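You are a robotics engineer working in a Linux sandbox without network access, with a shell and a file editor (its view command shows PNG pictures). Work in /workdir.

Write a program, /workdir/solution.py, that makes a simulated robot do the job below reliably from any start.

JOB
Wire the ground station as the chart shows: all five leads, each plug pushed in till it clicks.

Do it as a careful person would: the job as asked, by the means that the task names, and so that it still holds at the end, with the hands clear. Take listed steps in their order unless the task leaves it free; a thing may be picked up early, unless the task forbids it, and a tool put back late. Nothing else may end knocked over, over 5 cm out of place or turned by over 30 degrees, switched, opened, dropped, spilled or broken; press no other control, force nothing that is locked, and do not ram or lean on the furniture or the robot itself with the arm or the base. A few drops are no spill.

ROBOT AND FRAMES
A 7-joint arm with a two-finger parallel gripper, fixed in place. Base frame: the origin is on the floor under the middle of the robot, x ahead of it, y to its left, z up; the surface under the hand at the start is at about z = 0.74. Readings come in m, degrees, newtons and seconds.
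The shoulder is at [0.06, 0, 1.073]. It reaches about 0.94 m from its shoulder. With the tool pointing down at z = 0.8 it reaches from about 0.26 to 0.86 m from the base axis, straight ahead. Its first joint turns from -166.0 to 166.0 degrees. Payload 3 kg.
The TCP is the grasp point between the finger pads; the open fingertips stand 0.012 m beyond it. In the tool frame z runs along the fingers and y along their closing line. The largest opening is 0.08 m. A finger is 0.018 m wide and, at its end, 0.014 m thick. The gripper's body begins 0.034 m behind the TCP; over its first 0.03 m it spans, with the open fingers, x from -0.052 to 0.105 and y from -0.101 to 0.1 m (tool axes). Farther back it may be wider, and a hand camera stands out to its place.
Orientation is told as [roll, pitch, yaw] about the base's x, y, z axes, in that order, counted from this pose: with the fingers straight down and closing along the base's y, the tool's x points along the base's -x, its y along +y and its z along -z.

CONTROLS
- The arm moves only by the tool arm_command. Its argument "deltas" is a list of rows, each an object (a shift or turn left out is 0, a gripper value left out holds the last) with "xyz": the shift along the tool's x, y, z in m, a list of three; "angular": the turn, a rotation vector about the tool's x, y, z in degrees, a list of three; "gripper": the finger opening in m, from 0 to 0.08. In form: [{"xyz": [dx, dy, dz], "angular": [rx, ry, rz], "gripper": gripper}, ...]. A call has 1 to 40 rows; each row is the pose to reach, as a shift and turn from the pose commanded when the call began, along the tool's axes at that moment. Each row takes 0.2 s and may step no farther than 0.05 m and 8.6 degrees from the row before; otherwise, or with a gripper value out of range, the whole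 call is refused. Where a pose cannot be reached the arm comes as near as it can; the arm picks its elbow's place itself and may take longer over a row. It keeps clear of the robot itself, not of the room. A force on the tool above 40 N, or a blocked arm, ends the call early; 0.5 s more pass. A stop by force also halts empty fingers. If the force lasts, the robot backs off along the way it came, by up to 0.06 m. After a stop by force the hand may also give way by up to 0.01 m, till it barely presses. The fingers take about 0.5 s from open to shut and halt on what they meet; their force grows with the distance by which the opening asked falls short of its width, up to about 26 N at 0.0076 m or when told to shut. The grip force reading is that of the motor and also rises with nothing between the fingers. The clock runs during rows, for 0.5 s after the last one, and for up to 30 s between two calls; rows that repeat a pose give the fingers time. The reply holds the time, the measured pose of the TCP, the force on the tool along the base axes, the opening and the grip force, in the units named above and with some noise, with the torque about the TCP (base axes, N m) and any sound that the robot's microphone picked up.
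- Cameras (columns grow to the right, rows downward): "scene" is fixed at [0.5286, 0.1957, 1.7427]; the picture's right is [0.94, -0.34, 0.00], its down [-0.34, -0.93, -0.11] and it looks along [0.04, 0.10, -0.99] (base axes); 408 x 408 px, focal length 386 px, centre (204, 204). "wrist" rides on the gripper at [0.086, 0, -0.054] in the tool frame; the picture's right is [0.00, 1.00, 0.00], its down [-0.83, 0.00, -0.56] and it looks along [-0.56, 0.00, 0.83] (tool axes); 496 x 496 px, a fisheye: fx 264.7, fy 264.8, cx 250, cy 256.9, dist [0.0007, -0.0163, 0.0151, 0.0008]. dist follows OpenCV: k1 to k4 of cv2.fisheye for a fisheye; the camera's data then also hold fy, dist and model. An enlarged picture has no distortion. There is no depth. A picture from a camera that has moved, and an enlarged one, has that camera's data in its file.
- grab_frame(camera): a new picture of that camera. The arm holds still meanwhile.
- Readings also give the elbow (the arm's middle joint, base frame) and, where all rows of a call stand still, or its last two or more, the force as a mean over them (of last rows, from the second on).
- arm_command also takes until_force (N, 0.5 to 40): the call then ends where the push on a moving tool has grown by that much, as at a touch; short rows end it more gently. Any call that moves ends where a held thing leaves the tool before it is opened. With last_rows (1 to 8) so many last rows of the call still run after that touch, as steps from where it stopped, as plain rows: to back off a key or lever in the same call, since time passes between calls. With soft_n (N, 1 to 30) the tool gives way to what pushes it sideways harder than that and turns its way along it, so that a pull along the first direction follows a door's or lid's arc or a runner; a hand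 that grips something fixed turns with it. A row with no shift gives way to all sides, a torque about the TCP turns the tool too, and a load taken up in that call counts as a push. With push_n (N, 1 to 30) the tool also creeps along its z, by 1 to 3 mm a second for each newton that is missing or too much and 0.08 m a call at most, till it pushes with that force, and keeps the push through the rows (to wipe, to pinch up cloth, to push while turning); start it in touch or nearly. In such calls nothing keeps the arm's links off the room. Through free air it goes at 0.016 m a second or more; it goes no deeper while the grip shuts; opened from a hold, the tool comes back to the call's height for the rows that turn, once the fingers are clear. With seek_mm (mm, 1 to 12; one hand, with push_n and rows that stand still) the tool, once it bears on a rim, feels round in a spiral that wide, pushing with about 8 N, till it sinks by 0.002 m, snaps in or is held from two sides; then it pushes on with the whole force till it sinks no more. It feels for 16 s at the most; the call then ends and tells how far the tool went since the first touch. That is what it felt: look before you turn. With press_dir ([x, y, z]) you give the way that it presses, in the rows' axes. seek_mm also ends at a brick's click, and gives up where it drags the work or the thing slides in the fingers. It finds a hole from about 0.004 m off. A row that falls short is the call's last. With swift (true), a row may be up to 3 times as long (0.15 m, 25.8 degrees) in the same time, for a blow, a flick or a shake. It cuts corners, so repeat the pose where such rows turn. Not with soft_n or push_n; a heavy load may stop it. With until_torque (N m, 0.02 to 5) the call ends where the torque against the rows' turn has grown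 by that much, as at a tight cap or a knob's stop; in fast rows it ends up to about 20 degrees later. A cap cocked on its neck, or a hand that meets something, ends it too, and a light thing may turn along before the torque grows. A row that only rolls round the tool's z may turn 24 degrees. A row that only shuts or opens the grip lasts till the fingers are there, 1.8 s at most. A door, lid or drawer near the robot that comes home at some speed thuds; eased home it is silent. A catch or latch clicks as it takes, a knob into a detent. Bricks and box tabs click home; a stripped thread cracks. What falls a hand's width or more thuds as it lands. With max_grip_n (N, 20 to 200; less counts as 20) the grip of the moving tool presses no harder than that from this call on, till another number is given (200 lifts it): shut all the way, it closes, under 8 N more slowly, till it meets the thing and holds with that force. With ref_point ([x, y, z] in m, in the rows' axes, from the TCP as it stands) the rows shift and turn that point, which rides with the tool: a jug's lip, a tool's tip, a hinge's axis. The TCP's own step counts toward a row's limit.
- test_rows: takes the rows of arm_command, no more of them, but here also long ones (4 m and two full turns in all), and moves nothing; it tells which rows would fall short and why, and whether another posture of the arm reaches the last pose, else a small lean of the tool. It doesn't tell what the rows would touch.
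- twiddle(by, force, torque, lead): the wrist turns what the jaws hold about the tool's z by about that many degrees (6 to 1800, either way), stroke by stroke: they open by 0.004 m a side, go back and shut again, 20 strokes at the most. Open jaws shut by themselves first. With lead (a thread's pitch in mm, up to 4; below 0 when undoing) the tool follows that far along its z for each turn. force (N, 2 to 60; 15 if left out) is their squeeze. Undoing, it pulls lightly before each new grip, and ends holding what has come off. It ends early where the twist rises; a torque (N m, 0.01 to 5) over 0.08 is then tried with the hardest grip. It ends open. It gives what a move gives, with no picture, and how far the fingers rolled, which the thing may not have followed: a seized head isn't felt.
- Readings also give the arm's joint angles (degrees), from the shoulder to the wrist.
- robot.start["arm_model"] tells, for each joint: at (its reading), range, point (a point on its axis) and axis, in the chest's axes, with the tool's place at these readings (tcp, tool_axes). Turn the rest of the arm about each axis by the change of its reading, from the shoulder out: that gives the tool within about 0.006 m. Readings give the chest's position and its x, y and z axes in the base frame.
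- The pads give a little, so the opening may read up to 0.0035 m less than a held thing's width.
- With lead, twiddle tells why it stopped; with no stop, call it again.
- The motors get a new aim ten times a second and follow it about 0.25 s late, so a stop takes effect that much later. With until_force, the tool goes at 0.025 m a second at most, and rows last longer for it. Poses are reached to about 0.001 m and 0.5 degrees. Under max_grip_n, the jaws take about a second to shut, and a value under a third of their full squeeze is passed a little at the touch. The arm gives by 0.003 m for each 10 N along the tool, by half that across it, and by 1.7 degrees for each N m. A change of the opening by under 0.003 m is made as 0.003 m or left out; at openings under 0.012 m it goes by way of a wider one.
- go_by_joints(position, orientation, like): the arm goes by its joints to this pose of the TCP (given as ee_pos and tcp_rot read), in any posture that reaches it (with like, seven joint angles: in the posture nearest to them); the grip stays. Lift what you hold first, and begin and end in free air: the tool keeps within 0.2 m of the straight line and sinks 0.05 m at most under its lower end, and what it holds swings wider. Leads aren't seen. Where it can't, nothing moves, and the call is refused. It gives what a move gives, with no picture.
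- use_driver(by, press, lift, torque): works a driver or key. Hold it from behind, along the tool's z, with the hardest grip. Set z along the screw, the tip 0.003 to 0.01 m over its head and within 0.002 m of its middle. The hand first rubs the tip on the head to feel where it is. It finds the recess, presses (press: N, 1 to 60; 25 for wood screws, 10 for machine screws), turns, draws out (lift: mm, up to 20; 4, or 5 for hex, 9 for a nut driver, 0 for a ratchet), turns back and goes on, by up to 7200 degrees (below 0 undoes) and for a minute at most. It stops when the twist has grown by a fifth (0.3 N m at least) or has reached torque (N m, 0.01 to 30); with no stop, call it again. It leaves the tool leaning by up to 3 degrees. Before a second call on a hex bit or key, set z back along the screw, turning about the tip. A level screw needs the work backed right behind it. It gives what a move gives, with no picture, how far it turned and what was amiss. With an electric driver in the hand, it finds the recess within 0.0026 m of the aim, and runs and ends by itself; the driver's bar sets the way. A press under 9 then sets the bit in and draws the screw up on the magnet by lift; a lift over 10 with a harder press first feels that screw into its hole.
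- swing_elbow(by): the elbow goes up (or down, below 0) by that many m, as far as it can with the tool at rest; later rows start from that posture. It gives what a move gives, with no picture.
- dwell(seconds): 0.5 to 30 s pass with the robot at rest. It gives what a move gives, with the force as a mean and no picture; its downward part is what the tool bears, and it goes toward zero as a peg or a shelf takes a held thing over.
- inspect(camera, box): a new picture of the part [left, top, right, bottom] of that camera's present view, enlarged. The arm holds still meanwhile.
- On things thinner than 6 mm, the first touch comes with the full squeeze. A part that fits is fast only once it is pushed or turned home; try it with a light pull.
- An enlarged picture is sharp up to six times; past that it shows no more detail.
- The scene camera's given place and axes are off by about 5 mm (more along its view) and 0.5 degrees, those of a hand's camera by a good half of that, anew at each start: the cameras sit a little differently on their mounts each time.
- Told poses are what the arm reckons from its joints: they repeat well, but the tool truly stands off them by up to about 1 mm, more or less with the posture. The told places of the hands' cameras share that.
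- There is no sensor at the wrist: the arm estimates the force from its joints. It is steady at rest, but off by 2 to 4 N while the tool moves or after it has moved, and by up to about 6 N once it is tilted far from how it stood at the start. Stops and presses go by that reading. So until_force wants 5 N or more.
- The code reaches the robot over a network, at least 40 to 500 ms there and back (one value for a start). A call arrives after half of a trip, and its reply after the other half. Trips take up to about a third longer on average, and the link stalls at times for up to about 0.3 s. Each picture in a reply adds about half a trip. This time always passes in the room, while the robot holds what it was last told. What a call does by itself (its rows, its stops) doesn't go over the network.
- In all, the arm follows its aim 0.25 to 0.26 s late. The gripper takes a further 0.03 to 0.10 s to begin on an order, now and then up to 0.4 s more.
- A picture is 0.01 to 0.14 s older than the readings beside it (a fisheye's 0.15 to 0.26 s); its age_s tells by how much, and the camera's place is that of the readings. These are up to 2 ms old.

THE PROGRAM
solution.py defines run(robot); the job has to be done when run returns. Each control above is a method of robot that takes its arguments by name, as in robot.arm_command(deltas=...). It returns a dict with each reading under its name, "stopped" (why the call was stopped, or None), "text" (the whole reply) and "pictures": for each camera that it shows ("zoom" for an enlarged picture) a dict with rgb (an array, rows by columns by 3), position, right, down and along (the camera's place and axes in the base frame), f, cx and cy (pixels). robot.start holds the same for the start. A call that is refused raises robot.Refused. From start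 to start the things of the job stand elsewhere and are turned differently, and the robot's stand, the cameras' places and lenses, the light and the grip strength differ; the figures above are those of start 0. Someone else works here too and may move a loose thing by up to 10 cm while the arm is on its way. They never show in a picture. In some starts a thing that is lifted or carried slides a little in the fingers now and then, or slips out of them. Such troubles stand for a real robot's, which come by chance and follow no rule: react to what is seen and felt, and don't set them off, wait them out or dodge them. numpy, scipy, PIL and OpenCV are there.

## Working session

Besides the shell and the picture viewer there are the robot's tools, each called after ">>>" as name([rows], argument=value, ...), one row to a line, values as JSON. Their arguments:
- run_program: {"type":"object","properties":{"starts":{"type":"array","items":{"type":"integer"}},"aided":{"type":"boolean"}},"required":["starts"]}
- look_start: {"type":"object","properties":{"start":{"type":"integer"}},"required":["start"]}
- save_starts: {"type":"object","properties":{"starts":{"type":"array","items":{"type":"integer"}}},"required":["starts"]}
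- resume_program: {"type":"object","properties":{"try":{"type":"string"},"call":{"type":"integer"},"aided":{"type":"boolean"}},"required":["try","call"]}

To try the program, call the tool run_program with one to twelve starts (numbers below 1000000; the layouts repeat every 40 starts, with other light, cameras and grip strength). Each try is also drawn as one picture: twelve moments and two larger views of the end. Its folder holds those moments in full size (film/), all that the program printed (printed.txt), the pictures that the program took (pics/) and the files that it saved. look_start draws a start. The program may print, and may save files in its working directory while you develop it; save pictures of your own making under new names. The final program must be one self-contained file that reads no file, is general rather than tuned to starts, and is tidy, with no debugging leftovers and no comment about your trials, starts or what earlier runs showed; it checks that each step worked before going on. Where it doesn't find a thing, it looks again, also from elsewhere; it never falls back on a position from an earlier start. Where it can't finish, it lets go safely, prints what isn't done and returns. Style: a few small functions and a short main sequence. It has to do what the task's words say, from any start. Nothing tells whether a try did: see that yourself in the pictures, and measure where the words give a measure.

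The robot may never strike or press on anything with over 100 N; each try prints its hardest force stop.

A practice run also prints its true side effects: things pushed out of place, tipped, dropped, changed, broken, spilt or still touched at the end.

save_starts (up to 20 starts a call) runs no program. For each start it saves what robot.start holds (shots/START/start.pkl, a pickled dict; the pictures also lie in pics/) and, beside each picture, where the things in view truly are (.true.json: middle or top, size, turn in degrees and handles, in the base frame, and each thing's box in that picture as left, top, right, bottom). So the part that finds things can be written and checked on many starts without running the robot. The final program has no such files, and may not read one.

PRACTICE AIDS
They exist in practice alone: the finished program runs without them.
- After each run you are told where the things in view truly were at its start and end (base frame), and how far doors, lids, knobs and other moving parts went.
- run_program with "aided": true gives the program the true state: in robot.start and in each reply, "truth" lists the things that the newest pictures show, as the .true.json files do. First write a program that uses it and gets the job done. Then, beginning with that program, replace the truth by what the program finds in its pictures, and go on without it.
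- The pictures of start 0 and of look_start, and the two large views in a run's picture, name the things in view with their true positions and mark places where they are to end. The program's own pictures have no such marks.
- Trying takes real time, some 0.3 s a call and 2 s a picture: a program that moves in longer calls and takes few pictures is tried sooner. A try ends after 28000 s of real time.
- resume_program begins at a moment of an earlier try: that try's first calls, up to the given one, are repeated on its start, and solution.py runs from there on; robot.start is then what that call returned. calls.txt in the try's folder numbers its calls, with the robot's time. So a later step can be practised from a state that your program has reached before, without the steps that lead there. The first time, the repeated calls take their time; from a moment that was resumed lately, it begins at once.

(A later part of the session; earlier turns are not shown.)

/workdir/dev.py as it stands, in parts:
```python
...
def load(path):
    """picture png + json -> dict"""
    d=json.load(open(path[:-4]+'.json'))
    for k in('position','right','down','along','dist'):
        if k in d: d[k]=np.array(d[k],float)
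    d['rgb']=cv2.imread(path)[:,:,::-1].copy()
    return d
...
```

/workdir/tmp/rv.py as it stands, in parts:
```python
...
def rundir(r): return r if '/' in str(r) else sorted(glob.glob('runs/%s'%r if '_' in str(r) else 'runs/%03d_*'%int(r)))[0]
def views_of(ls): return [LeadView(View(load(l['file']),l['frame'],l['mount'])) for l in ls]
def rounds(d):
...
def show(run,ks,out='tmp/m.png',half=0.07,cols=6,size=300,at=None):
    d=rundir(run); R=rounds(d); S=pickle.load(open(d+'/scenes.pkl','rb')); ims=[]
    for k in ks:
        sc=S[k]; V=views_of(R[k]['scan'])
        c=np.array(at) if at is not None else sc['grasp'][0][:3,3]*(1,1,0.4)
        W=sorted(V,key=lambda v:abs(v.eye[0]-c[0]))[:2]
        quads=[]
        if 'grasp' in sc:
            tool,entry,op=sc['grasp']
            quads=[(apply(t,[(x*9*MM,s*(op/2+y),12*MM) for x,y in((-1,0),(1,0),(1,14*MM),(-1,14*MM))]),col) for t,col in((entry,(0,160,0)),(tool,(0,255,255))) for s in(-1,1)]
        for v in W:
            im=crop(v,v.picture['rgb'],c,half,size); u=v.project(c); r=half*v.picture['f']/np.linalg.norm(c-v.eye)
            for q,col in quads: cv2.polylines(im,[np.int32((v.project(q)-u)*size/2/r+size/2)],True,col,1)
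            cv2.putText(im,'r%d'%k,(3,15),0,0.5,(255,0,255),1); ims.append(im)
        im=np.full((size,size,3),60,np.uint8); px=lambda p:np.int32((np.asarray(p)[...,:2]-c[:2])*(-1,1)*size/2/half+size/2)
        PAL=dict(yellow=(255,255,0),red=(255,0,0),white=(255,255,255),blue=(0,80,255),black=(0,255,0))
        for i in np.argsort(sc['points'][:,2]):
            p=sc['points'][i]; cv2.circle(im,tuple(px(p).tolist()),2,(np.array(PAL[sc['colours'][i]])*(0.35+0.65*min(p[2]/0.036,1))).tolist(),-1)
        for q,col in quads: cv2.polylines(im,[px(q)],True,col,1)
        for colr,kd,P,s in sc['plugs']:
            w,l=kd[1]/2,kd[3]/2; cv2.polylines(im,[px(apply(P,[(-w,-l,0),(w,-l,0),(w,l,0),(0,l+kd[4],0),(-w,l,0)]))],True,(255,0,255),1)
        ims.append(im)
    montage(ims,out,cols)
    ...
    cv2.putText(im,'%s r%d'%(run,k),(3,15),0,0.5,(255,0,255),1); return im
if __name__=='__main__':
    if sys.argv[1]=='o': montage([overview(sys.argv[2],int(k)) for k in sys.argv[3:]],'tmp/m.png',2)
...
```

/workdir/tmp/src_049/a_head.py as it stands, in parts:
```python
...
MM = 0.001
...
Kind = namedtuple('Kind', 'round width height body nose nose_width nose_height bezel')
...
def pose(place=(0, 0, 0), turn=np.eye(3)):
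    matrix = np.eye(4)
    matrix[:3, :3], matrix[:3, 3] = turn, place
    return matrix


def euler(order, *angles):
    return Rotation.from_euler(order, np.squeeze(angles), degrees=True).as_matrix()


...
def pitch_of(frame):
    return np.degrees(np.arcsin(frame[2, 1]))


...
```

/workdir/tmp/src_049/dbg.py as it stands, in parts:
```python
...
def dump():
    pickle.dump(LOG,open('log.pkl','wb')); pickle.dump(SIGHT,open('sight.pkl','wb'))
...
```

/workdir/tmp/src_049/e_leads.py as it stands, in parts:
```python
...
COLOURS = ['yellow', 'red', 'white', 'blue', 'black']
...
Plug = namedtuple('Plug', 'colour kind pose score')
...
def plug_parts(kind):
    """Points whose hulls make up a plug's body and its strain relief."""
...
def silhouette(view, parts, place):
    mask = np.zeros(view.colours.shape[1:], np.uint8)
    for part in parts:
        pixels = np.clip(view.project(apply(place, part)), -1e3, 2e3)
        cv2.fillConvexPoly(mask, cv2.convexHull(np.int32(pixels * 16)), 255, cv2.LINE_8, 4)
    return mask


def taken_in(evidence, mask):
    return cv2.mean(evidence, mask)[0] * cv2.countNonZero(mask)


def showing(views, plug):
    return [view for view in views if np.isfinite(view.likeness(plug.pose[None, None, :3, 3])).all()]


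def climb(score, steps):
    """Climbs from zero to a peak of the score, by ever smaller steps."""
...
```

View /workdir/tmp/m.png

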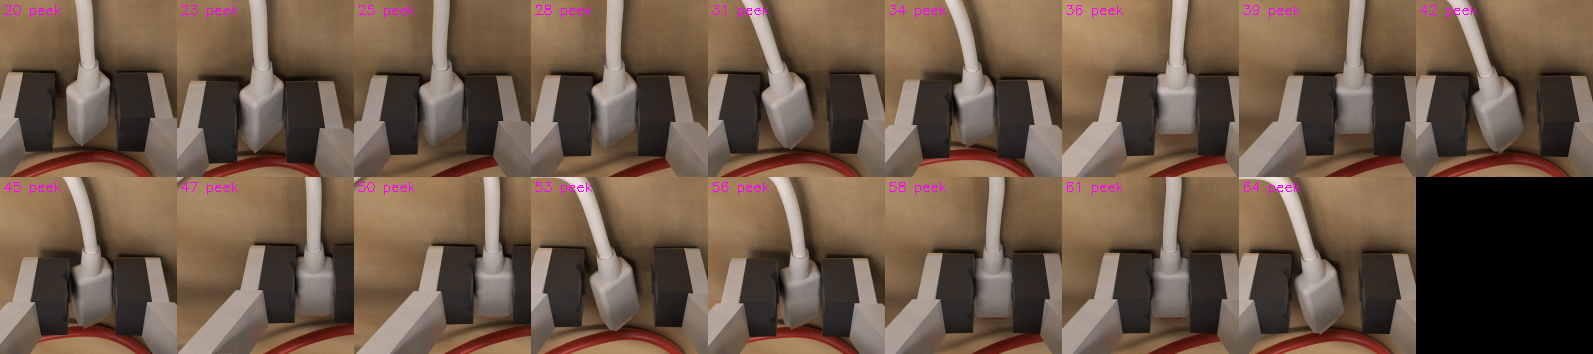

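```bash
cd /workdir && cat > tmp/t_r2.py <<'EOF'
from rv import *
from multiprocessing import Pool
def fit(views, plug):
    views, parts = showing(views, plug), plug_parts(plug.kind)
    evidence = []
    for view in views:
        own = view.colours[COLOURS.index(plug.colour)]
        table = np.clip(1 - 0.7 * view.colours.sum(0) - 0.3 * own, 0, 1)
        evidence.append((own - table) / max(cv2.countNonZero(silhouette(view, parts, plug.pose)), 1))
    def place(x): return plug.pose @ pose(x[:3] * MM, euler('ZXY', *x[3:]))
    def score(x):
        trial = place(x)
        return sum(taken_in(signs, silhouette(view, parts, trial)) for view, signs in zip(views, evidence))/len(views)
    sight = np.mean([view.eye for view in views], 0) - plug.pose[:3, 3]
    sight = sight @ plug.pose[:3, :3] / sight[2]
    steps = np.array([(1, 0, 0, 0, 0,0), (0, 1, 0, 0, 0,0), (*sight, 0, 0,0), (0, 0, 0, 3, 0,0), (0, 0, 0, 0, 4,0), (*-sight, 0, 4,0),(0,0,0,0,0,10)])
    x0=climb(score,steps[:-1]); x=x0+climb(lambda x:score(x+x0),steps)
    return score(x0),score(x),x[5],place(x0),place(x),len(views)
def job(run):
    d=rundir(run); R=rounds(d); S=pickle.load(open(d+'/scenes.pkl','rb')); out=[]
    for k,s in enumerate(S):
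        ps=[Plug(p[0],Kind(*p[1]),p[2],p[3]) for p in s['plugs'] if not p[1][0]]
        if not ps or k>=len(R): continue
        V=views_of(R[k]['scan'])
        for p in ps:
            a,b,r,P0,P,n=fit(V,p); out.append((os.path.basename(d),k,p.colour,round(p.kind.width*1e3),p.score,a,b,r,P0,P,n))
    return out
if __name__=='__main__':
    cv2.setNumThreads(1)
    runs=sorted(glob.glob('runs/04[234]_*'))+['runs/041_start139','runs/025_start64']+sorted(glob.glob('runs/05[1-4]_*'))
    with Pool(4) as P: O=sum(P.map(job,runs),[])
    pickle.dump(O,open('tmp/roll.pkl','wb'))
EOF
nproc; time ./py tmp/t_r2.py; cat > tmp/t_r3.py <<'EOF'
from rv import *
O=pickle.load(open('tmp/roll.pkl','rb'))
bad=lambda o:o[0] in('041_start139','025_start64') or o[0][:3] in('052','053','054')
G=[o for o in O if not bad(o)]
print(len(G),np.percentile([abs(o[7]) for o in G],[50,90,95,99]))
for o in G:
    if abs(o[7])>12: print(o[0],o[1],o[2],o[3],'s%.2f %.3f +%.3f roll %.0f z %.1f/%.1f p %.0f/%.0f n%d'%(o[4],o[5],o[6]-o[5],o[7],o[8][2,3]*1e3,o[9][2,3]*1e3,pitch_of(o[8]),pitch_of(o[9]),o[10]))
print()
B=[o for o in O if bad(o) and o[2]=='white' and (o[1]>6 and o[3]==17 and o[1]%3==0 or o[0][1]=='5')]
for o in B: print(o[0],o[1],o[2],o[3],'s%.2f %.3f +%.3f roll %.0f z %.1f/%.1f p %.0f/%.0f n%d'%(o[4],o[5],o[6]-o[5],o[7],o[8][2,3]*1e3,o[9][2,3]*1e3,pitch_of(o[8]),pitch_of(o[9]),o[10]))
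EOF
./py tmp/t_r3.py
```

```text
2
768 [10.  40.  42.5 50. ]
042_start160 0 white 13 s1.21 0.721 +0.048 roll 48 z 4.2/6.0 p 1/5 n4
042_start160 0 white 17 s1.14 0.709 +0.073 roll 38 z 4.2/6.5 p -3/3 n4
042_start160 1 white 13 s1.22 0.665 +0.059 roll 50 z 4.5/4.8 p 1/1 n4
042_start173 0 white 13 s1.23 0.702 +0.081 roll 40 z 6.0/5.6 p 9/2 n4
042_start173 0 white 17 s1.11 0.701 +0.084 roll 32 z 5.0/6.8 p -2/-0 n4
042_start173 1 white 13 s1.19 0.747 +0.058 roll 40 z 4.5/6.5 p 0/6 n4
042_start173 1 white 17 s1.08 0.757 +0.058 roll 32 z 5.0/6.5 p 0/3 n5
042_start173 2 white 13 s1.21 0.724 +0.077 roll 40 z 5.0/5.0 p 2/2 n4
042_start173 2 white 17 s1.10 0.736 +0.074 roll 32 z 5.2/7.0 p 3/3 n5
042_start173 3 white 17 s1.08 0.695 +0.088 roll 32 z 6.5/7.3 p 2/3 n4
042_start173 3 white 13 s1.01 0.611 +0.014 roll 20 z 5.0/5.0 p 0/0 n4
042_start173 4 white 13 s1.06 0.621 +0.083 roll 42 z 5.2/6.3 p 2/2 n4
042_start173 4 white 17 s1.04 0.743 +0.064 roll 35 z 6.0/7.0 p 2/4 n5
042_start173 5 white 17 s1.03 0.731 +0.059 roll 30 z 5.8/6.8 p 4/2 n5
042_start173 5 white 13 s0.98 0.597 +0.076 roll 40 z 6.1/6.1 p 5/3 n4
042_start173 6 white 17 s1.06 0.696 +0.069 roll 32 z 5.2/6.8 p 0/4 n4
042_start173 6 white 13 s1.03 0.617 +0.055 roll 40 z 5.0/5.5 p 2/2 n4
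042_start173 7 white 17 s1.06 0.760 +0.040 roll 25 z 5.2/5.8 p 1/1 n5
042_start173 7 white 13 s1.06 0.638 +0.075 roll 40 z 4.0/5.5 p -2/2 n4
042_start173 8 white 13 s0.99 0.698 +0.054 roll 35 z 3.5/5.0 p -2/-2 n4
042_start173 9 white 13 s1.07 0.701 +0.048 roll 38 z 4.0/5.5 p 0/1 n4
042_start173 10 white 13 s0.98 0.497 +0.061 roll 40 z 6.5/7.0 p 0/4 n4
042_start173 11 blue 21 s0.98 0.881 +0.007 roll 15 z 7.8/7.8 p 5/1 n4
042_start179 0 white 13 s1.25 0.751 +0.057 roll 40 z 4.8/5.2 p 2/2 n4
042_start179 0 white 17 s1.18 0.714 +0.079 roll 35 z 5.8/6.5 p 3/3 n4
042_start179 1 white 13 s1.23 0.724 +0.051 roll 40 z 5.2/6.2 p 3/7 n4
042_start179 2 blue 21 s0.85 0.764 +0.003 roll 12 z 5.0/5.2 p 0/0 n6
042_start184 0 white 13 s1.24 0.728 +0.034 roll 30 z 4.0/4.0 p -1/-1 n4
042_start184 0 white 17 s1.18 0.690 +0.086 roll 35 z 5.0/5.5 p 0/1 n4
042_start184 1 white 13 s1.20 0.729 +0.045 roll 35 z 5.0/5.8 p 0/2 n4
042_start184 1 white 17 s1.08 0.694 +0.078 roll 35 z 5.5/7.3 p 1/1 n4
042_start184 2 white 13 s1.23 0.708 +0.059 roll 40 z 5.0/5.0 p 0/0 n4
042_start184 2 white 17 s1.16 0.703 +0.086 roll 35 z 4.8/6.0 p 1/4 n4
042_start184 3 white 13 s1.24 0.733 +0.068 roll 42 z 4.8/5.5 p 1/2 n4
042_start184 3 white 17 s1.10 0.731 +0.023 roll 20 z 4.5/5.5 p 1/3 n4
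042_start184 4 white 13 s1.24 0.718 +0.074 roll 45 z 5.0/5.8 p 2/2 n4
042_start184 4 white 17 s0.97 0.581 +0.064 roll 30 z 4.5/6.2 p -2/1 n4
042_start184 5 white 17 s1.09 0.765 +0.021 roll 30 z 5.2/5.2 p 1/2 n5
042_start184 6 white 17 s1.16 0.771 +0.051 roll 35 z 5.2/6.8 p 0/2 n4
042_start187 0 white 13 s1.23 0.718 +0.073 roll 40 z 5.8/6.0 p 4/3 n4
042_start187 0 white 17 s1.12 0.753 +0.060 roll 35 z 5.5/6.8 p 0/2 n5
042_start187 1 white 13 s1.23 0.738 +0.057 roll 40 z 5.0/6.0 p 3/3 n4
042_start187 1 white 17 s1.10 0.749 +0.062 roll 32 z 6.2/6.8 p 4/3 n5
042_start187 2 white 13 s1.19 0.726 +0.071 roll 40 z 5.0/6.2 p -1/3 n4
042_start187 2 white 17 s1.11 0.708 +0.064 roll 32 z 6.5/7.5 p 5/5 n5
042_start187 3 white 13 s1.21 0.745 +0.068 roll 42 z 5.5/6.5 p 2/2 n4
042_start187 3 white 17 s1.02 0.642 +0.063 roll 40 z 6.5/6.2 p 1/1 n5
042_start187 4 white 13 s1.21 0.754 +0.065 roll 40 z 6.0/6.3 p 6/4 n4
042_start187 4 white 17 s0.97 0.655 +0.045 roll 35 z 6.5/7.0 p 4/4 n5
042_start187 4 blue 21 s0.90 0.928 +0.005 roll -12 z 6.8/6.8 p 4/5 n6
042_start187 5 white 13 s1.20 0.749 +0.070 roll 40 z 6.0/6.5 p 4/4 n4
042_start187 5 white 17 s0.94 0.584 +0.058 roll 35 z 6.0/7.0 p 5/5 n5
042_start187 5 blue 21 s0.89 0.912 +0.002 roll -12 z 6.5/6.5 p 4/3 n6
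042_start187 6 white 13 s1.23 0.747 +0.074 roll 40 z 5.2/6.3 p 3/3 n4
042_start187 6 blue 21 s0.96 0.934 +0.006 roll -12 z 6.2/6.8 p 3/3 n5
042_start187 6 white 17 s0.96 0.660 +0.040 roll 40 z 6.0/6.3 p 1/4 n5
042_start187 7 white 13 s1.22 0.751 +0.064 roll 40 z 6.0/6.5 p 5/3 n4
042_start187 7 white 17 s0.96 0.665 +0.040 roll 35 z 6.0/6.5 p 3/4 n5
042_start187 8 white 13 s1.21 0.762 +0.067 roll 38 z 5.8/6.3 p 3/3 n4
042_start187 8 white 17 s0.95 0.599 +0.061 roll 35 z 5.8/6.8 p 3/3 n5
042_start187 9 white 17 s0.97 0.552 +0.078 roll 40 z 6.0/6.8 p 2/2 n4
042_start187 10 blue 21 s0.71 0.817 +0.002 roll -20 z 7.0/7.0 p 4/4 n6
042_start187 11 blue 21 s0.99 0.710 +0.010 roll 18 z 6.0/6.0 p 1/-0 n5
042_start191 0 white 13 s1.23 0.797 +0.056 roll 45 z 5.5/5.5 p 2/2 n3
042_start191 0 white 17 s1.16 0.782 +0.058 roll 40 z 5.8/6.8 p 2/2 n4
042_start191 1 white 13 s1.21 0.815 +0.015 roll -25 z 5.5/5.7 p 4/5 n3
042_start191 1 white 17 s1.19 0.795 +0.055 roll 38 z 5.0/6.2 p 0/4 n4
042_start191 2 white 13 s1.16 0.805 +0.042 roll 50 z 6.0/6.0 p 4/2 n4
042_start191 2 white 17 s1.12 0.775 +0.062 roll 40 z 5.2/7.0 p 1/3 n4
042_start191 3 white 13 s1.25 0.854 +0.011 roll -20 z 5.8/5.8 p 1/1 n3
042_start191 3 white 17 s1.14 0.790 +0.046 roll 40 z 5.0/6.1 p 4/4 n4
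042_start191 4 white 17 s1.04 0.665 +0.048 roll 40 z 5.0/6.2 p 0/3 n4
042_start191 5 white 17 s1.06 0.687 +0.061 roll 40 z 5.5/6.2 p 0/4 n4
042_start192 0 white 13 s1.23 0.809 +0.042 roll 28 z 4.5/5.0 p 2/2 n4
042_start192 0 white 17 s1.14 0.842 +0.027 roll 20 z 5.0/5.5 p 2/4 n5
042_start192 1 white 13 s1.22 0.820 +0.037 roll 30 z 4.5/5.2 p 2/4 n4
042_start192 1 white 17 s1.11 0.833 +0.027 roll 20 z 5.2/6.0 p 3/4 n5
042_start192 2 white 17 s1.07 0.834 +0.032 roll 20 z 4.8/5.5 p 0/2 n5
042_start192 3 white 17 s1.13 0.846 +0.022 roll 15 z 5.0/5.3 p 1/2 n5
042_start192 3 white 13 s1.05 0.685 +0.022 roll 40 z 5.2/5.2 p 1/3 n4
042_start192 5 white 13 s0.89 0.732 +0.010 roll 22 z 6.0/6.0 p 3/4 n4
042_start192 6 white 13 s0.99 0.733 +0.014 roll 30 z 5.5/5.5 p 3/5 n4
042_start192 7 white 13 s0.99 0.752 +0.012 roll 25 z 4.8/5.0 p 2/2 n4
042_start192 8 white 13 s0.90 0.749 +0.005 roll 30 z 6.0/6.0 p 1/1 n4
042_start192 9 white 13 s1.03 0.724 +0.023 roll 28 z 5.0/5.5 p 2/4 n4
042_start192 11 white 13 s0.88 0.730 +0.019 roll 22 z 5.0/5.5 p 5/5 n4
042_start192 12 white 13 s0.96 0.751 +0.016 roll 25 z 5.0/5.7 p 4/4 n4
042_start192 13 white 13 s1.08 0.692 +0.044 roll 35 z 5.5/5.5 p 6/6 n5
042_start196 0 white 13 s1.22 0.727 +0.065 roll 38 z 5.5/6.5 p 5/1 n4
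042_start196 0 white 17 s1.13 0.710 +0.078 roll 30 z 5.0/7.5 p 2/6 n4
042_start196 1 white 17 s1.16 0.753 +0.062 roll 32 z 4.5/6.5 p 0/5 n5
043_start161 0 white 13 s1.24 0.794 +0.041 roll 42 z 4.8/5.8 p 3/3 n4
043_start161 0 white 17 s1.17 0.772 +0.059 roll 35 z 4.8/6.7 p 0/4 n4
043_start161 1 white 17 s1.16 0.807 +0.039 roll 35 z 4.5/5.8 p 1/3 n5
043_start161 2 white 17 s1.11 0.786 +0.045 roll 32 z 5.2/6.2 p 2/2 n5
043_start161 3 white 13 s1.09 0.574 +0.069 roll 50 z 5.2/5.4 p 3/6 n4
043_start162 0 white 13 s1.24 0.688 +0.082 roll 40 z 5.2/6.0 p 4/4 n4
043_start162 0 white 17 s1.22 0.731 +0.075 roll 35 z 5.0/6.0 p 0/2 n5
043_start162 1 white 13 s1.26 0.725 +0.080 roll 42 z 4.0/5.2 p -1/3 n4
043_start162 1 white 17 s1.18 0.716 +0.079 roll 32 z 6.0/6.2 p 2/2 n5
043_start162 2 white 13 s1.23 0.699 +0.084 roll 42 z 4.8/5.7 p 4/2 n4
043_start162 2 white 17 s1.15 0.708 +0.088 roll 35 z 6.0/6.5 p 2/2 n5
043_start162 3 white 17 s1.18 0.733 +0.069 roll 32 z 5.2/6.7 p 1/3 n5
043_start162 3 white 13 s1.09 0.634 +0.017 roll 20 z 4.0/4.5 p -1/-1 n4
043_start162 4 white 17 s1.17 0.722 +0.073 roll 30 z 5.5/6.5 p 0/2 n5
043_start162 4 white 13 s1.03 0.568 +0.055 roll 40 z 4.8/5.8 p 0/4 n4
043_start162 5 white 13 s1.03 0.614 +0.050 roll 40 z 5.8/5.8 p 2/3 n4
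043_start162 12 blue 21 s0.95 0.779 +0.005 roll 20 z 7.0/6.5 p 4/3 n4
043_start162 13 blue 21 s0.89 0.756 +0.005 roll 20 z 6.5/6.0 p 3/3 n4
043_start163 0 white 13 s1.20 0.815 +0.032 roll 35 z 4.8/5.2 p -1/2 n4
043_start163 1 white 13 s1.21 0.821 +0.039 roll 35 z 4.8/5.8 p 0/2 n4
043_start163 1 white 17 s1.18 0.807 +0.027 roll 20 z 4.8/6.0 p 1/4 n4
043_start163 2 white 13 s1.19 0.822 +0.038 roll 35 z 5.2/5.8 p -0/2 n4
043_start163 2 white 17 s1.15 0.780 +0.048 roll 30 z 6.5/6.8 p 2/1 n4
043_start163 3 white 13 s1.20 0.802 +0.042 roll 35 z 5.2/5.5 p 6/3 n4
043_start163 3 white 17 s1.11 0.705 +0.059 roll 30 z 5.8/6.2 p 2/5 n4
043_start163 4 white 13 s1.19 0.810 +0.038 roll 32 z 4.5/4.8 p 0/1 n4
043_start163 4 white 17 s1.02 0.577 +0.042 roll 32 z 4.2/5.5 p 0/2 n4
043_start163 5 white 17 s1.03 0.642 +0.032 roll 35 z 5.2/5.2 p 2/4 n5
043_start163 6 white 17 s1.12 0.700 +0.034 roll 30 z 4.8/5.3 p 5/3 n4
043_start163 8 blue 21 s0.90 0.861 +0.006 roll 15 z 5.2/5.2 p 0/1 n6
043_start164 0 white 13 s1.23 0.773 +0.055 roll 42 z 5.0/5.5 p 3/2 n4
043_start164 0 white 17 s1.15 0.756 +0.066 roll 35 z 4.2/6.8 p 1/3 n4
043_start164 1 white 13 s1.24 0.786 +0.051 roll 42 z 4.5/5.5 p 2/3 n4
043_start164 1 white 17 s1.14 0.760 +0.067 roll 35 z 5.0/6.5 p 3/3 n4
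043_start164 2 white 13 s1.19 0.772 +0.057 roll 40 z 4.0/5.2 p 0/3 n4
043_start164 2 white 17 s1.11 0.742 +0.073 roll 35 z 4.5/6.5 p -2/3 n4
043_start164 3 white 13 s1.17 0.755 +0.050 roll 45 z 4.5/6.0 p 3/4 n4
043_start164 4 white 13 s1.23 0.780 +0.052 roll 45 z 4.5/5.2 p 4/2 n4
043_start164 4 white 17 s0.98 0.619 +0.049 roll 35 z 6.0/6.0 p 8/4 n4
043_start164 5 white 13 s1.22 0.774 +0.054 roll 40 z 4.8/5.8 p 2/2 n4
043_start164 5 white 17 s0.91 0.608 +0.044 roll 30 z 7.0/6.9 p 8/6 n4
043_start164 6 white 13 s1.25 0.793 +0.052 roll 45 z 5.0/5.2 p 3/1 n4
043_start164 6 white 17 s0.87 0.483 +0.046 roll 35 z 6.0/6.5 p 5/2 n4
043_start165 0 white 13 s1.20 0.784 +0.027 roll 20 z 4.8/5.2 p 2/2 n4
043_start165 1 white 17 s1.07 0.830 +0.025 roll 32 z 6.0/6.8 p 0/4 n5
043_start165 4 blue 21 s1.04 0.914 +0.004 roll -12 z 6.5/6.8 p 0/0 n4
043_start165 7 blue 21 s1.03 0.909 +0.005 roll -12 z 6.5/6.5 p 3/2 n4
043_start165 9 blue 21 s1.09 0.926 +0.003 roll 12 z 7.8/7.8 p 3/4 n4
043_start165 10 blue 21 s1.06 0.917 +0.006 roll -15 z 7.2/7.2 p 0/1 n3
043_start166 0 white 13 s1.24 0.750 +0.059 roll 40 z 4.8/5.8 p 1/4 n4
043_start166 0 white 17 s1.16 0.735 +0.066 roll 32 z 5.0/6.5 p 2/4 n4
043_start166 1 white 13 s1.24 0.765 +0.047 roll 40 z 5.5/5.5 p 4/4 n4
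043_start167 0 white 13 s1.26 0.735 +0.038 roll 32 z 3.5/5.0 p 0/2 n4
043_start167 0 white 17 s1.18 0.714 +0.064 roll 35 z 4.0/7.0 p -2/4 n4
043_start167 1 white 17 s1.17 0.713 +0.055 roll 35 z 4.2/6.8 p 0/3 n4
043_start167 3 blue 21 s1.07 0.872 +0.006 roll 20 z 6.2/6.2 p 6/4 n3
043_start168 0 white 13 s1.22 0.812 +0.044 roll 35 z 5.0/5.8 p 4/4 n4
043_start168 0 white 17 s1.12 0.832 +0.025 roll 18 z 5.5/5.5 p 3/2 n5
043_start168 1 white 17 s1.09 0.848 +0.024 roll 20 z 5.0/5.2 p 1/1 n5
043_start168 1 white 13 s1.08 0.702 +0.019 roll 25 z 4.5/5.0 p -1/2 n4
043_start168 2 white 17 s1.08 0.843 +0.018 roll 20 z 5.2/5.2 p 1/2 n5
043_start168 2 white 13 s0.86 0.575 +0.030 roll 35 z 5.5/5.6 p 6/4 n4
043_start168 3 white 17 s1.12 0.844 +0.026 roll 22 z 5.0/5.8 p 3/3 n5
043_start168 3 white 13 s0.92 0.582 +0.029 roll 38 z 4.8/5.2 p 4/5 n4
043_start168 4 white 17 s1.09 0.853 +0.018 roll 18 z 4.5/5.0 p 0/1 n5
043_start168 4 white 13 s0.90 0.581 +0.029 roll 35 z 4.5/5.2 p 4/3 n4
043_start168 5 white 17 s1.08 0.842 +0.032 roll 25 z 5.0/6.0 p 0/3 n5
043_start168 5 white 13 s0.85 0.588 +0.032 roll 32 z 4.5/5.0 p 0/2 n4
043_start168 6 white 17 s0.98 0.637 +0.052 roll 30 z 5.0/6.5 p 1/3 n5
043_start168 6 white 13 s0.89 0.592 +0.020 roll 30 z 5.0/5.0 p 4/4 n4
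043_start168 7 white 17 s1.07 0.838 +0.026 roll 25 z 5.0/6.0 p 2/4 n5
043_start168 7 white 13 s0.75 0.436 +0.023 roll 22 z 4.5/4.8 p 0/3 n4
043_start168 8 white 13 s0.84 0.602 +0.009 roll -22 z 6.0/5.8 p 4/5 n4
043_start168 13 white 13 s1.04 0.695 +0.025 roll 25 z 4.5/5.5 p 2/3 n5
043_start169 0 white 13 s1.19 0.784 +0.034 roll 40 z 5.2/5.8 p 4/6 n4
043_start169 0 white 17 s1.16 0.738 +0.067 roll 35 z 5.5/7.0 p 0/4 n4
043_start169 0 blue 21 s1.12 0.879 +0.005 roll 20 z 6.0/5.5 p 1/2 n3
043_start169 3 blue 21 s1.03 0.861 +0.007 roll 20 z 6.2/6.2 p 4/5 n3
043_start170 0 white 13 s1.22 0.804 +0.051 roll 40 z 4.8/5.8 p 2/4 n4
043_start170 0 white 17 s1.17 0.766 +0.068 roll 30 z 5.0/6.5 p 3/4 n4
043_start170 1 white 13 s1.19 0.820 +0.041 roll 38 z 5.0/5.5 p 4/4 n4
043_start170 1 white 17 s1.01 0.649 +0.047 roll 35 z 4.5/6.5 p 0/2 n5
043_start170 2 white 13 s1.20 0.810 +0.051 roll 40 z 5.0/5.2 p 5/5 n4
043_start170 2 white 17 s0.97 0.573 +0.071 roll 40 z 5.2/5.5 p 1/4 n5
043_start170 3 white 13 s1.22 0.783 +0.047 roll 35 z 4.8/5.8 p 4/4 n4
043_start170 3 white 17 s1.13 0.743 +0.062 roll 32 z 4.5/6.5 p 2/4 n4
043_start170 4 white 13 s1.20 0.786 +0.036 roll 30 z 4.8/5.8 p 2/5 n4
043_start170 4 white 17 s1.09 0.807 +0.030 roll 35 z 4.8/5.7 p 1/3 n5
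043_start170 5 white 13 s1.10 0.702 +0.044 roll 38 z 5.5/6.5 p 1/4 n4
043_start170 5 white 17 s1.07 0.742 +0.021 roll 20 z 5.2/5.2 p 0/2 n5
043_start170 6 white 13 s1.20 0.747 +0.055 roll 30 z 5.2/6.0 p 2/-0 n4
043_start171 0 white 13 s1.21 0.747 +0.052 roll 38 z 4.5/6.0 p 2/3 n4
043_start171 0 white 17 s1.14 0.779 +0.039 roll 30 z 4.8/6.5 p 0/5 n5
043_start172 0 white 13 s1.24 0.723 +0.046 roll 32 z 3.5/4.8 p 0/1 n4
043_start172 1 white 13 s1.22 0.680 +0.076 roll 42 z 6.5/6.4 p 5/3 n4
044_start174 0 white 13 s1.23 0.768 +0.041 roll 35 z 4.8/5.5 p 2/4 n4
044_start174 1 white 13 s1.23 0.753 +0.051 roll 38 z 5.5/5.2 p 5/4 n4
044_start174 1 white 17 s1.12 0.771 +0.029 roll 20 z 5.5/5.5 p 3/1 n5
044_start174 2 white 13 s1.22 0.749 +0.050 roll 38 z 5.0/5.5 p 4/3 n4
044_start174 2 white 17 s1.10 0.757 +0.053 roll 30 z 5.8/6.8 p 2/4 n5
044_start174 3 white 17 s1.15 0.761 +0.048 roll 35 z 6.0/6.8 p 4/2 n4
044_start174 3 blue 21 s1.01 0.911 +0.002 roll -12 z 6.2/6.2 p 3/4 n4
044_start175 0 white 13 s1.24 0.760 +0.071 roll 40 z 4.2/5.5 p 1/4 n4
044_start175 0 white 17 s1.18 0.725 +0.085 roll 30 z 6.0/6.5 p 5/5 n4
044_start175 1 white 13 s1.22 0.758 +0.060 roll 40 z 5.5/5.2 p 4/3 n4
044_start175 1 white 17 s1.13 0.788 +0.045 roll 25 z 5.0/5.7 p 1/2 n5
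044_start175 2 white 13 s1.20 0.748 +0.067 roll 38 z 6.0/5.5 p 8/6 n4
044_start175 2 white 17 s1.11 0.785 +0.067 roll 30 z 4.5/6.0 p 0/2 n5
044_start175 2 blue 21 s0.92 0.903 +0.011 roll -15 z 7.0/7.0 p 3/3 n6
044_start175 3 white 13 s1.23 0.757 +0.068 roll 40 z 4.8/5.8 p 1/4 n4
044_start175 3 white 17 s1.15 0.738 +0.082 roll 30 z 5.0/6.7 p -1/3 n4
044_start175 4 white 13 s1.24 0.795 +0.056 roll 40 z 4.8/5.8 p 3/5 n4
044_start175 4 white 17 s1.07 0.745 +0.046 roll 28 z 4.8/5.5 p 1/3 n5
044_start175 5 white 17 s1.09 0.778 +0.062 roll 30 z 5.8/6.8 p 2/4 n5
044_start175 5 white 13 s1.04 0.555 +0.060 roll 40 z 4.0/5.5 p 2/4 n4
044_start175 5 blue 21 s0.90 0.913 +0.010 roll -15 z 6.5/6.8 p 3/3 n6
044_start175 6 white 13 s1.18 0.748 +0.050 roll 28 z 4.0/5.2 p 0/2 n4
044_start176 0 white 13 s1.21 0.707 +0.076 roll 45 z 5.0/6.7 p 0/3 n4
044_start176 0 blue 21 s1.13 0.896 +0.005 roll 25 z 5.8/7.3 p 1/4 n3
044_start176 0 blue 21 s1.09 0.872 +0.006 roll 15 z 5.5/5.8 p 0/-0 n4
044_start176 0 white 17 s1.07 0.706 +0.067 roll 30 z 7.2/7.2 p 3/4 n4
044_start176 1 white 13 s1.21 0.719 +0.076 roll 42 z 5.0/6.5 p 0/1 n4
044_start176 1 white 17 s1.10 0.745 +0.058 roll 30 z 8.0/7.5 p 8/5 n5
044_start176 1 blue 21 s1.09 0.853 +0.006 roll -15 z 5.5/5.8 p 0/2 n4
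044_start176 2 white 13 s1.20 0.603 +0.093 roll 45 z 6.0/6.0 p 0/0 n4
044_start176 2 blue 21 s1.02 0.765 +0.014 roll 15 z 5.5/5.5 p -1/-1 n5
044_start176 2 white 17 s1.02 0.574 +0.061 roll 60 z 7.5/7.7 p 9/6 n5
044_start176 2 blue 21 s0.98 0.772 +0.013 roll 15 z 5.8/6.0 p -1/1 n6
044_start176 3 white 17 s1.15 0.787 +0.045 roll 35 z 5.8/7.0 p 0/4 n4
044_start176 3 blue 21 s1.13 0.808 +0.005 roll -20 z 6.0/5.5 p 1/1 n3
044_start176 3 blue 21 s1.12 0.851 +0.006 roll 15 z 5.5/5.2 p 0/-0 n4
044_start176 4 blue 21 s1.11 0.839 +0.007 roll 20 z 5.8/5.8 p 2/2 n4
044_start176 5 blue 21 s1.03 0.781 +0.013 roll 15 z 5.2/5.5 p 0/1 n5
044_start176 5 blue 21 s1.00 0.807 +0.012 roll 18 z 6.0/6.0 p 0/2 n6
044_start176 6 blue 21 s1.17 0.882 +0.007 roll 25 z 5.0/6.0 p 0/2 n3
044_start176 6 blue 21 s1.10 0.865 +0.003 roll 15 z 5.5/5.5 p 1/1 n4
044_start176 7 blue 21 s1.08 0.844 +0.007 roll 15 z 6.0/6.2 p 2/2 n4
044_start176 8 blue 21 s1.01 0.811 +0.008 roll 12 z 6.0/6.0 p 0/1 n6
044_start176 8 blue 21 s0.94 0.686 +0.011 roll 15 z 5.2/5.5 p -2/-2 n5
044_start177 0 white 13 s1.24 0.734 +0.067 roll 42 z 5.0/6.0 p 3/5 n4
044_start177 0 white 17 s1.19 0.736 +0.064 roll 32 z 4.8/6.3 p 2/4 n4
044_start177 1 white 13 s1.24 0.739 +0.061 roll 40 z 5.0/6.0 p 1/5 n4
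044_start177 1 white 17 s1.15 0.775 +0.048 roll 35 z 4.8/6.0 p 0/4 n5
044_start177 2 white 13 s1.23 0.729 +0.063 roll 42 z 4.8/5.3 p -0/2 n4
044_start177 2 white 17 s1.16 0.766 +0.043 roll 25 z 5.0/5.7 p 1/2 n5
044_start177 3 white 17 s1.14 0.731 +0.070 roll 35 z 5.0/7.0 p 0/5 n4
044_start177 3 white 13 s1.00 0.581 +0.050 roll 42 z 6.8/6.0 p 2/4 n4
044_start177 4 white 17 s1.17 0.773 +0.050 roll 32 z 5.2/6.0 p 2/3 n5
044_start177 4 white 13 s1.12 0.685 +0.065 roll 40 z 4.0/5.0 p -1/1 n4
044_start177 5 white 13 s1.09 0.676 +0.069 roll 40 z 4.5/5.5 p 0/2 n4
044_start177 5 white 17 s1.01 0.565 +0.055 roll 35 z 5.2/6.2 p -1/3 n5
044_start177 6 white 13 s1.09 0.678 +0.055 roll 40 z 4.0/5.0 p -1/0 n4
044_start177 6 white 17 s1.07 0.630 +0.032 roll 25 z 4.2/5.5 p 1/2 n4
044_start177 7 white 13 s1.08 0.598 +0.064 roll 45 z 4.5/5.0 p 2/3 n4
044_start178 0 white 13 s1.22 0.699 +0.066 roll 45 z 5.5/5.5 p 6/3 n4
044_start178 0 white 17 s1.17 0.700 +0.068 roll 30 z 4.5/6.2 p 2/5 n4
044_start178 0 blue 21 s1.05 0.892 +0.007 roll 22 z 5.7/6.2 p 2/2 n3
044_start178 1 white 13 s1.23 0.702 +0.079 roll 45 z 5.5/4.8 p 7/1 n4
044_start178 1 white 17 s1.17 0.703 +0.081 roll 30 z 5.0/5.5 p 0/3 n4
044_start178 2 white 13 s1.19 0.701 +0.066 roll 42 z 6.0/6.0 p 4/2 n4
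044_start178 2 white 17 s1.12 0.669 +0.084 roll 35 z 7.2/7.2 p 5/4 n4
044_start178 3 white 17 s1.18 0.718 +0.068 roll 32 z 4.5/6.5 p 1/3 n4
044_start178 3 white 13 s1.02 0.506 +0.087 roll 40 z 5.2/5.8 p 1/5 n4
044_start178 4 white 13 s1.23 0.712 +0.070 roll 45 z 5.5/5.5 p 5/5 n4
044_start178 5 white 13 s1.19 0.708 +0.066 roll 55 z 5.2/5.8 p 5/4 n4
044_start178 6 white 13 s1.23 0.719 +0.081 roll 45 z 4.0/5.0 p 2/4 n4
044_start178 6 white 17 s1.12 0.721 +0.042 roll 38 z 3.5/6.2 p 0/2 n4
044_start178 7 white 13 s1.21 0.734 +0.058 roll 42 z 4.5/6.5 p 0/6 n4
044_start178 8 white 13 s1.17 0.721 +0.059 roll 40 z 5.2/6.5 p 1/5 n4
044_start178 9 white 13 s1.24 0.727 +0.063 roll 40 z 4.8/5.8 p 3/5 n4
044_start178 10 white 17 s1.01 0.641 +0.028 roll 35 z 6.0/6.0 p -6/-2 n5
044_start180 0 white 13 s1.23 0.728 +0.071 roll 42 z 5.2/6.3 p 4/5 n4
044_start180 0 white 17 s1.16 0.694 +0.082 roll 32 z 5.0/6.5 p 0/3 n4
044_start180 1 white 13 s1.20 0.728 +0.063 roll 42 z 5.5/6.0 p 3/2 n4
044_start180 1 white 17 s1.10 0.724 +0.067 roll 35 z 6.2/6.7 p 4/4 n5
044_start180 2 white 13 s1.22 0.740 +0.066 roll 40 z 5.0/6.0 p 0/3 n4
044_start180 2 white 17 s1.12 0.732 +0.068 roll 32 z 5.5/6.5 p 4/4 n5
044_start180 3 white 13 s1.22 0.729 +0.070 roll 42 z 5.0/5.8 p 4/4 n4
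044_start180 3 white 17 s1.05 0.461 +0.091 roll 50 z 6.5/6.0 p 2/2 n4
044_start180 4 white 13 s1.21 0.744 +0.051 roll 40 z 4.8/6.2 p 2/3 n4
044_start180 4 white 17 s1.04 0.605 +0.075 roll 38 z 6.5/7.2 p -0/2 n5
044_start180 5 white 17 s0.97 0.612 +0.051 roll 40 z 6.0/5.8 p 0/1 n5
044_start181 0 white 13 s1.23 0.748 +0.048 roll 32 z 3.8/4.7 p 0/1 n4
044_start181 0 white 17 s1.19 0.718 +0.079 roll 32 z 5.0/6.2 p 1/3 n4
044_start181 1 white 13 s1.23 0.735 +0.066 roll 40 z 5.5/6.0 p 3/4 n4
044_start181 1 white 17 s1.17 0.780 +0.042 roll 28 z 4.5/6.0 p -1/4 n5
044_start181 2 white 13 s1.22 0.739 +0.068 roll 42 z 4.5/5.5 p 3/5 n4
044_start181 2 white 17 s1.18 0.746 +0.073 roll 35 z 5.5/5.8 p 2/2 n5
044_start181 3 white 17 s1.13 0.754 +0.035 roll 25 z 4.0/5.5 p 0/0 n4
044_start181 4 white 17 s1.13 0.779 +0.035 roll 25 z 6.2/6.2 p 4/4 n5
044_start181 4 white 13 s1.04 0.611 +0.035 roll 35 z 6.2/6.2 p 8/7 n4
044_start181 5 white 17 s1.14 0.783 +0.032 roll 20 z 5.0/6.0 p 3/3 n5
044_start181 5 white 13 s0.99 0.668 +0.024 roll 32 z 5.0/5.2 p 3/5 n4
044_start181 6 white 17 s1.15 0.799 +0.035 roll 22 z 5.2/6.0 p 1/3 n5
044_start181 6 white 13 s1.03 0.634 +0.040 roll 35 z 5.2/6.0 p 2/7 n4
044_start181 7 white 17 s1.10 0.803 +0.029 roll 20 z 5.8/6.2 p 1/2 n5
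044_start181 7 white 13 s1.05 0.654 +0.025 roll 40 z 4.5/4.8 p 4/4 n4
044_start181 8 white 13 s1.20 0.769 +0.050 roll 40 z 4.8/4.8 p 4/4 n5
044_start181 8 white 17 s1.12 0.774 +0.051 roll 25 z 5.2/6.8 p 0/7 n5
044_start181 9 white 17 s1.19 0.755 +0.044 roll 25 z 4.5/6.0 p -2/4 n4
044_start182 0 white 13 s1.21 0.661 +0.086 roll 50 z 4.5/5.5 p 4/4 n4
044_start182 0 white 17 s1.13 0.722 +0.052 roll 30 z 4.8/5.8 p 1/2 n5
044_start182 1 white 17 s1.11 0.700 +0.060 roll 32 z 4.2/6.3 p -0/2 n5
044_start182 1 white 13 s0.99 0.558 +0.057 roll 45 z 6.2/5.8 p 0/6 n4
044_start182 2 white 17 s1.12 0.678 +0.072 roll 35 z 4.5/6.0 p 2/2 n5
044_start182 2 white 13 s0.93 0.543 +0.054 roll 50 z 6.5/5.8 p 6/6 n4
044_start182 3 white 13 s1.08 0.596 +0.060 roll 40 z 6.2/5.6 p 8/6 n4
044_start183 0 white 13 s1.24 0.789 +0.022 roll 20 z 4.2/5.0 p 2/-1 n4
044_start183 0 white 17 s1.11 0.791 +0.019 roll 15 z 5.0/5.5 p 2/-0 n4
044_start185 0 white 13 s1.22 0.715 +0.066 roll 40 z 4.5/6.0 p 1/3 n4
044_start185 0 white 17 s1.18 0.699 +0.075 roll 30 z 4.8/6.5 p 0/1 n4
044_start185 1 white 17 s1.13 0.748 +0.053 roll 30 z 4.2/6.2 p 1/3 n5
044_start185 1 white 13 s1.02 0.568 +0.054 roll 40 z 6.2/5.8 p 6/3 n4
044_start185 2 white 17 s1.12 0.739 +0.054 roll 30 z 5.0/5.8 p 1/1 n5
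044_start185 2 white 13 s0.98 0.671 +0.004 roll 25 z 7.4/7.2 p 6/9 n4
044_start185 3 white 17 s1.19 0.691 +0.085 roll 30 z 4.8/6.5 p 3/4 n4
044_start185 4 white 17 s1.13 0.744 +0.025 roll 18 z 4.8/5.0 p 0/0 n5
044_start185 4 white 13 s0.98 0.657 +0.013 roll 22 z 7.2/7.2 p 8/9 n4
044_start185 5 white 17 s1.14 0.738 +0.059 roll 30 z 4.8/6.2 p -1/1 n5
044_start185 5 white 13 s0.97 0.685 +0.011 roll 25 z 6.5/7.0 p 6/7 n4
044_start185 8 white 13 s0.90 0.602 +0.007 roll 20 z 7.2/7.2 p 6/6 n4
044_start185 9 white 13 s0.95 0.594 +0.014 roll 20 z 6.5/7.2 p 12/10 n4
044_start185 10 white 13 s0.94 0.586 +0.010 roll 22 z 6.8/7.3 p 8/6 n4
044_start186 0 white 13 s1.23 0.774 +0.056 roll 40 z 5.5/5.5 p 2/2 n4
044_start186 0 white 17 s1.15 0.733 +0.077 roll 30 z 5.8/6.7 p 3/4 n4
044_start186 1 white 13 s1.23 0.787 +0.049 roll 40 z 5.2/5.8 p 3/1 n4
044_start186 1 white 17 s1.12 0.764 +0.064 roll 30 z 6.8/6.5 p 5/3 n5
044_start186 2 white 13 s1.21 0.785 +0.053 roll 40 z 4.8/5.5 p 2/4 n4
044_start186 2 white 17 s1.11 0.783 +0.057 roll 30 z 5.2/6.2 p 1/4 n5
044_start186 3 white 13 s1.23 0.777 +0.059 roll 40 z 5.0/5.5 p 1/2 n4
044_start186 3 white 17 s1.15 0.729 +0.075 roll 30 z 6.0/6.5 p 3/2 n4
044_start186 4 white 13 s1.22 0.790 +0.053 roll 40 z 5.0/6.0 p 2/2 n4
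044_start186 4 white 17 s1.10 0.786 +0.050 roll 30 z 5.5/6.5 p 0/4 n5
044_start186 5 white 13 s1.21 0.785 +0.061 roll 40 z 5.0/5.0 p 2/2 n4
044_start186 5 white 17 s1.12 0.779 +0.060 roll 30 z 5.2/6.2 p 1/5 n5
044_start186 6 white 13 s1.23 0.778 +0.051 roll 40 z 5.5/5.5 p 2/2 n4
044_start186 6 white 17 s1.15 0.782 +0.053 roll 30 z 5.8/6.5 p 0/1 n5
044_start186 7 white 13 s1.21 0.781 +0.052 roll 40 z 5.5/5.5 p 4/4 n4
044_start186 7 white 17 s1.10 0.788 +0.058 roll 30 z 5.0/6.5 p 0/3 n5
044_start186 8 white 13 s1.19 0.801 +0.049 roll 38 z 5.5/6.0 p 2/2 n4
044_start186 8 white 17 s0.93 0.567 +0.074 roll 30 z 7.0/7.0 p 5/4 n5
044_start186 9 white 13 s1.11 0.685 +0.054 roll 38 z 5.5/6.5 p 0/1 n4
044_start186 9 white 17 s1.05 0.716 +0.050 roll 22 z 6.0/6.2 p 1/2 n4
044_start186 10 white 13 s1.22 0.794 +0.055 roll 35 z 5.2/5.8 p 1/3 n4
044_start186 13 white 13 s1.19 0.768 +0.046 roll 40 z 5.0/6.0 p 1/1 n4
044_start186 14 blue 21 s0.92 0.813 +0.011 roll 20 z 8.0/7.7 p 1/1 n4
044_start188 0 white 13 s1.25 0.826 +0.038 roll 40 z 5.0/6.0 p 3/5 n3
044_start188 0 white 17 s1.16 0.814 +0.044 roll 32 z 5.0/6.0 p 0/2 n4
044_start188 1 white 17 s1.13 0.845 +0.026 roll 30 z 5.0/6.0 p 0/2 n4
044_start188 2 white 13 s1.19 0.842 +0.033 roll 42 z 5.0/5.5 p 0/4 n4
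044_start188 2 white 17 s1.13 0.818 +0.036 roll 30 z 4.8/5.8 p 1/3 n4
044_start188 3 white 13 s1.17 0.851 +0.032 roll 40 z 5.8/5.8 p 2/3 n3
044_start188 3 white 17 s1.15 0.834 +0.037 roll 32 z 4.8/6.0 p 0/2 n4
044_start188 4 white 13 s1.20 0.855 +0.020 roll 35 z 6.0/6.0 p -1/-1 n3
044_start188 4 white 17 s0.86 0.455 +0.022 roll 35 z 5.0/5.0 p 4/4 n4
044_start188 5 white 13 s1.21 0.863 +0.017 roll 32 z 5.0/5.5 p -2/-1 n4
044_start188 5 white 17 s0.81 0.444 +0.028 roll 40 z 4.5/4.8 p 0/1 n4
044_start188 6 white 17 s0.87 0.461 +0.021 roll 40 z 4.2/4.2 p 1/1 n4
044_start188 7 white 13 s1.23 0.855 +0.014 roll -28 z 5.5/5.5 p -2/-1 n3
044_start188 7 white 17 s0.92 0.445 +0.042 roll 35 z 6.0/6.0 p 2/-0 n4
044_start188 8 white 17 s1.13 0.819 +0.037 roll 38 z 5.5/6.2 p 3/6 n4
051_start194 0 white 13 s1.26 0.755 +0.062 roll 38 z 4.0/5.5 p 0/4 n4
051_start194 0 white 17 s1.17 0.748 +0.061 roll 30 z 5.0/6.0 p 2/2 n4
051_start194 1 white 13 s1.26 0.745 +0.053 roll 60 z 4.5/6.0 p 0/5 n4
051_start194 1 white 17 s1.16 0.770 +0.062 roll 30 z 7.0/6.5 p 8/2 n5
051_start194 2 white 13 s1.23 0.743 +0.067 roll 40 z 4.5/6.5 p -2/7 n4
051_start194 2 white 17 s1.12 0.767 +0.058 roll 32 z 6.0/6.5 p 4/4 n5
051_start194 3 white 13 s1.24 0.762 +0.061 roll 40 z 5.0/6.2 p 0/2 n4
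051_start194 3 white 17 s0.89 0.473 +0.052 roll 35 z 4.8/6.2 p 0/2 n4
051_start194 4 white 17 s1.19 0.777 +0.061 roll 35 z 5.5/6.0 p 4/2 n5
051_start194 4 white 13 s1.17 0.651 +0.051 roll 40 z 3.3/5.2 p -2/2 n4
051_start194 5 white 13 s1.12 0.654 +0.059 roll 40 z 6.2/5.7 p 7/3 n4
051_start231 0 white 13 s1.24 0.850 +0.012 roll -30 z 4.0/5.0 p 2/5 n3
051_start231 0 white 17 s1.22 0.831 +0.042 roll 35 z 5.2/5.8 p 4/4 n4
051_start231 1 white 13 s1.21 0.874 +0.034 roll 42 z 4.7/5.7 p 2/5 n3
051_start231 1 white 17 s1.20 0.853 +0.026 roll 35 z 4.5/5.5 p -1/4 n4
051_start231 2 white 17 s1.19 0.814 +0.058 roll 32 z 5.0/6.0 p 4/4 n4
051_start231 2 white 13 s1.17 0.859 +0.029 roll 40 z 5.8/5.3 p 4/4 n4
051_start231 3 white 13 s1.22 0.843 +0.014 roll -28 z 6.0/6.2 p 5/5 n3
051_start231 3 white 17 s0.98 0.711 +0.042 roll 35 z 5.2/6.2 p -1/2 n4
051_start231 4 white 13 s1.21 0.866 +0.018 roll -25 z 4.5/5.0 p 3/5 n3
051_start231 4 white 17 s1.19 0.852 +0.032 roll 32 z 5.0/6.0 p 0/3 n4
051_start231 5 white 17 s1.14 0.824 +0.050 roll 35 z 6.0/6.0 p 3/3 n4
051_start231 6 white 13 s1.19 0.851 +0.004 roll -20 z 5.0/5.2 p 2/3 n4
051_start231 6 white 17 s1.06 0.719 +0.041 roll 30 z 5.0/6.0 p 1/3 n4
051_start231 7 white 17 s0.99 0.665 +0.015 roll 20 z 5.0/5.5 p -1/1 n4
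051_start231 8 white 17 s1.14 0.841 +0.039 roll 32 z 5.2/6.2 p 3/6 n4

041_start139 9 white 17 s1.00 0.637 +0.026 roll 20 z 5.0/5.5 p 4/2 n4
041_start139 18 white 17 s0.79 0.784 +0.000 roll 0 z 15.0/15.0 p 24/24 n5
041_start139 21 white 17 s0.60 0.635 +0.002 roll 5 z 14.5/14.5 p 17/18 n4
041_start139 24 white 17 s0.86 0.639 +0.002 roll 2 z 9.5/9.5 p -1/-1 n4
041_start139 27 white 17 s0.78 0.560 +0.000 roll 0 z 11.8/11.8 p 4/4 n4
041_start139 30 white 17 s0.90 0.738 +0.007 roll -10 z 10.5/10.2 p 2/4 n4
041_start139 33 white 17 s0.92 0.761 +0.008 roll -5 z 11.5/11.8 p 6/6 n4
041_start139 36 white 17 s0.83 0.631 +0.001 roll -2 z 8.8/8.8 p -1/-1 n4
041_start139 39 white 17 s0.87 0.636 +0.011 roll -20 z 10.0/10.2 p 2/4 n4
041_start139 42 white 17 s0.98 0.607 +0.016 roll -15 z 11.2/12.2 p 3/-1 n4
041_start139 45 white 17 s0.91 0.739 +0.000 roll 0 z 12.0/12.0 p 10/10 n4
041_start139 48 white 17 s1.00 0.522 +0.203 roll -82 z 9.8/9.3 p 4/2 n3
041_start139 51 white 17 s1.06 0.595 +0.195 roll -70 z 7.0/9.5 p 0/0 n3
041_start139 54 white 17 s1.00 0.495 +0.227 roll -75 z 8.6/10.4 p -8/0 n3
041_start139 57 white 17 s0.90 0.323 +0.241 roll -85 z 8.8/10.3 p 1/5 n3
041_start139 60 white 17 s0.84 0.315 +0.176 roll 80 z 9.2/11.3 p 5/9 n3
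025_start64 9 white 17 s0.78 0.835 +0.009 roll 15 z 14.8/14.8 p 27/27 n4
025_start64 12 white 17 s0.78 0.711 +0.036 roll 20 z 14.0/15.0 p 14/18 n4
025_start64 15 white 17 s0.83 0.820 +0.014 roll 20 z 13.8/13.8 p 24/24 n4
025_start64 18 white 17 s0.84 0.844 +0.043 roll -40 z 11.5/13.3 p 19/23 n4
025_start64 21 white 17 s0.84 0.808 +0.030 roll 20 z 11.8/11.8 p 19/19 n4
025_start64 24 white 17 s0.85 0.802 +0.056 roll -38 z 12.0/12.9 p 18/24 n4
025_start64 27 white 17 s0.76 0.469 +0.043 roll -42 z 12.0/12.2 p 20/21 n4
025_start64 30 white 17 s0.83 0.713 +0.042 roll -38 z 11.8/12.6 p 20/23 n4
052_start194 0 white 13 s1.16 0.805 +0.011 roll 10 z 6.2/6.8 p -9/-3 n3
053_start194 0 white 13 s1.16 0.796 +0.017 roll 15 z 6.8/6.8 p -6/-6 n3
054_start194 0 white 13 s1.16 0.810 +0.013 roll 20 z 7.0/7.0 p -4/-3 n3
real	2m19.284s
user	4m21.637s
sys	0m3.639s
```

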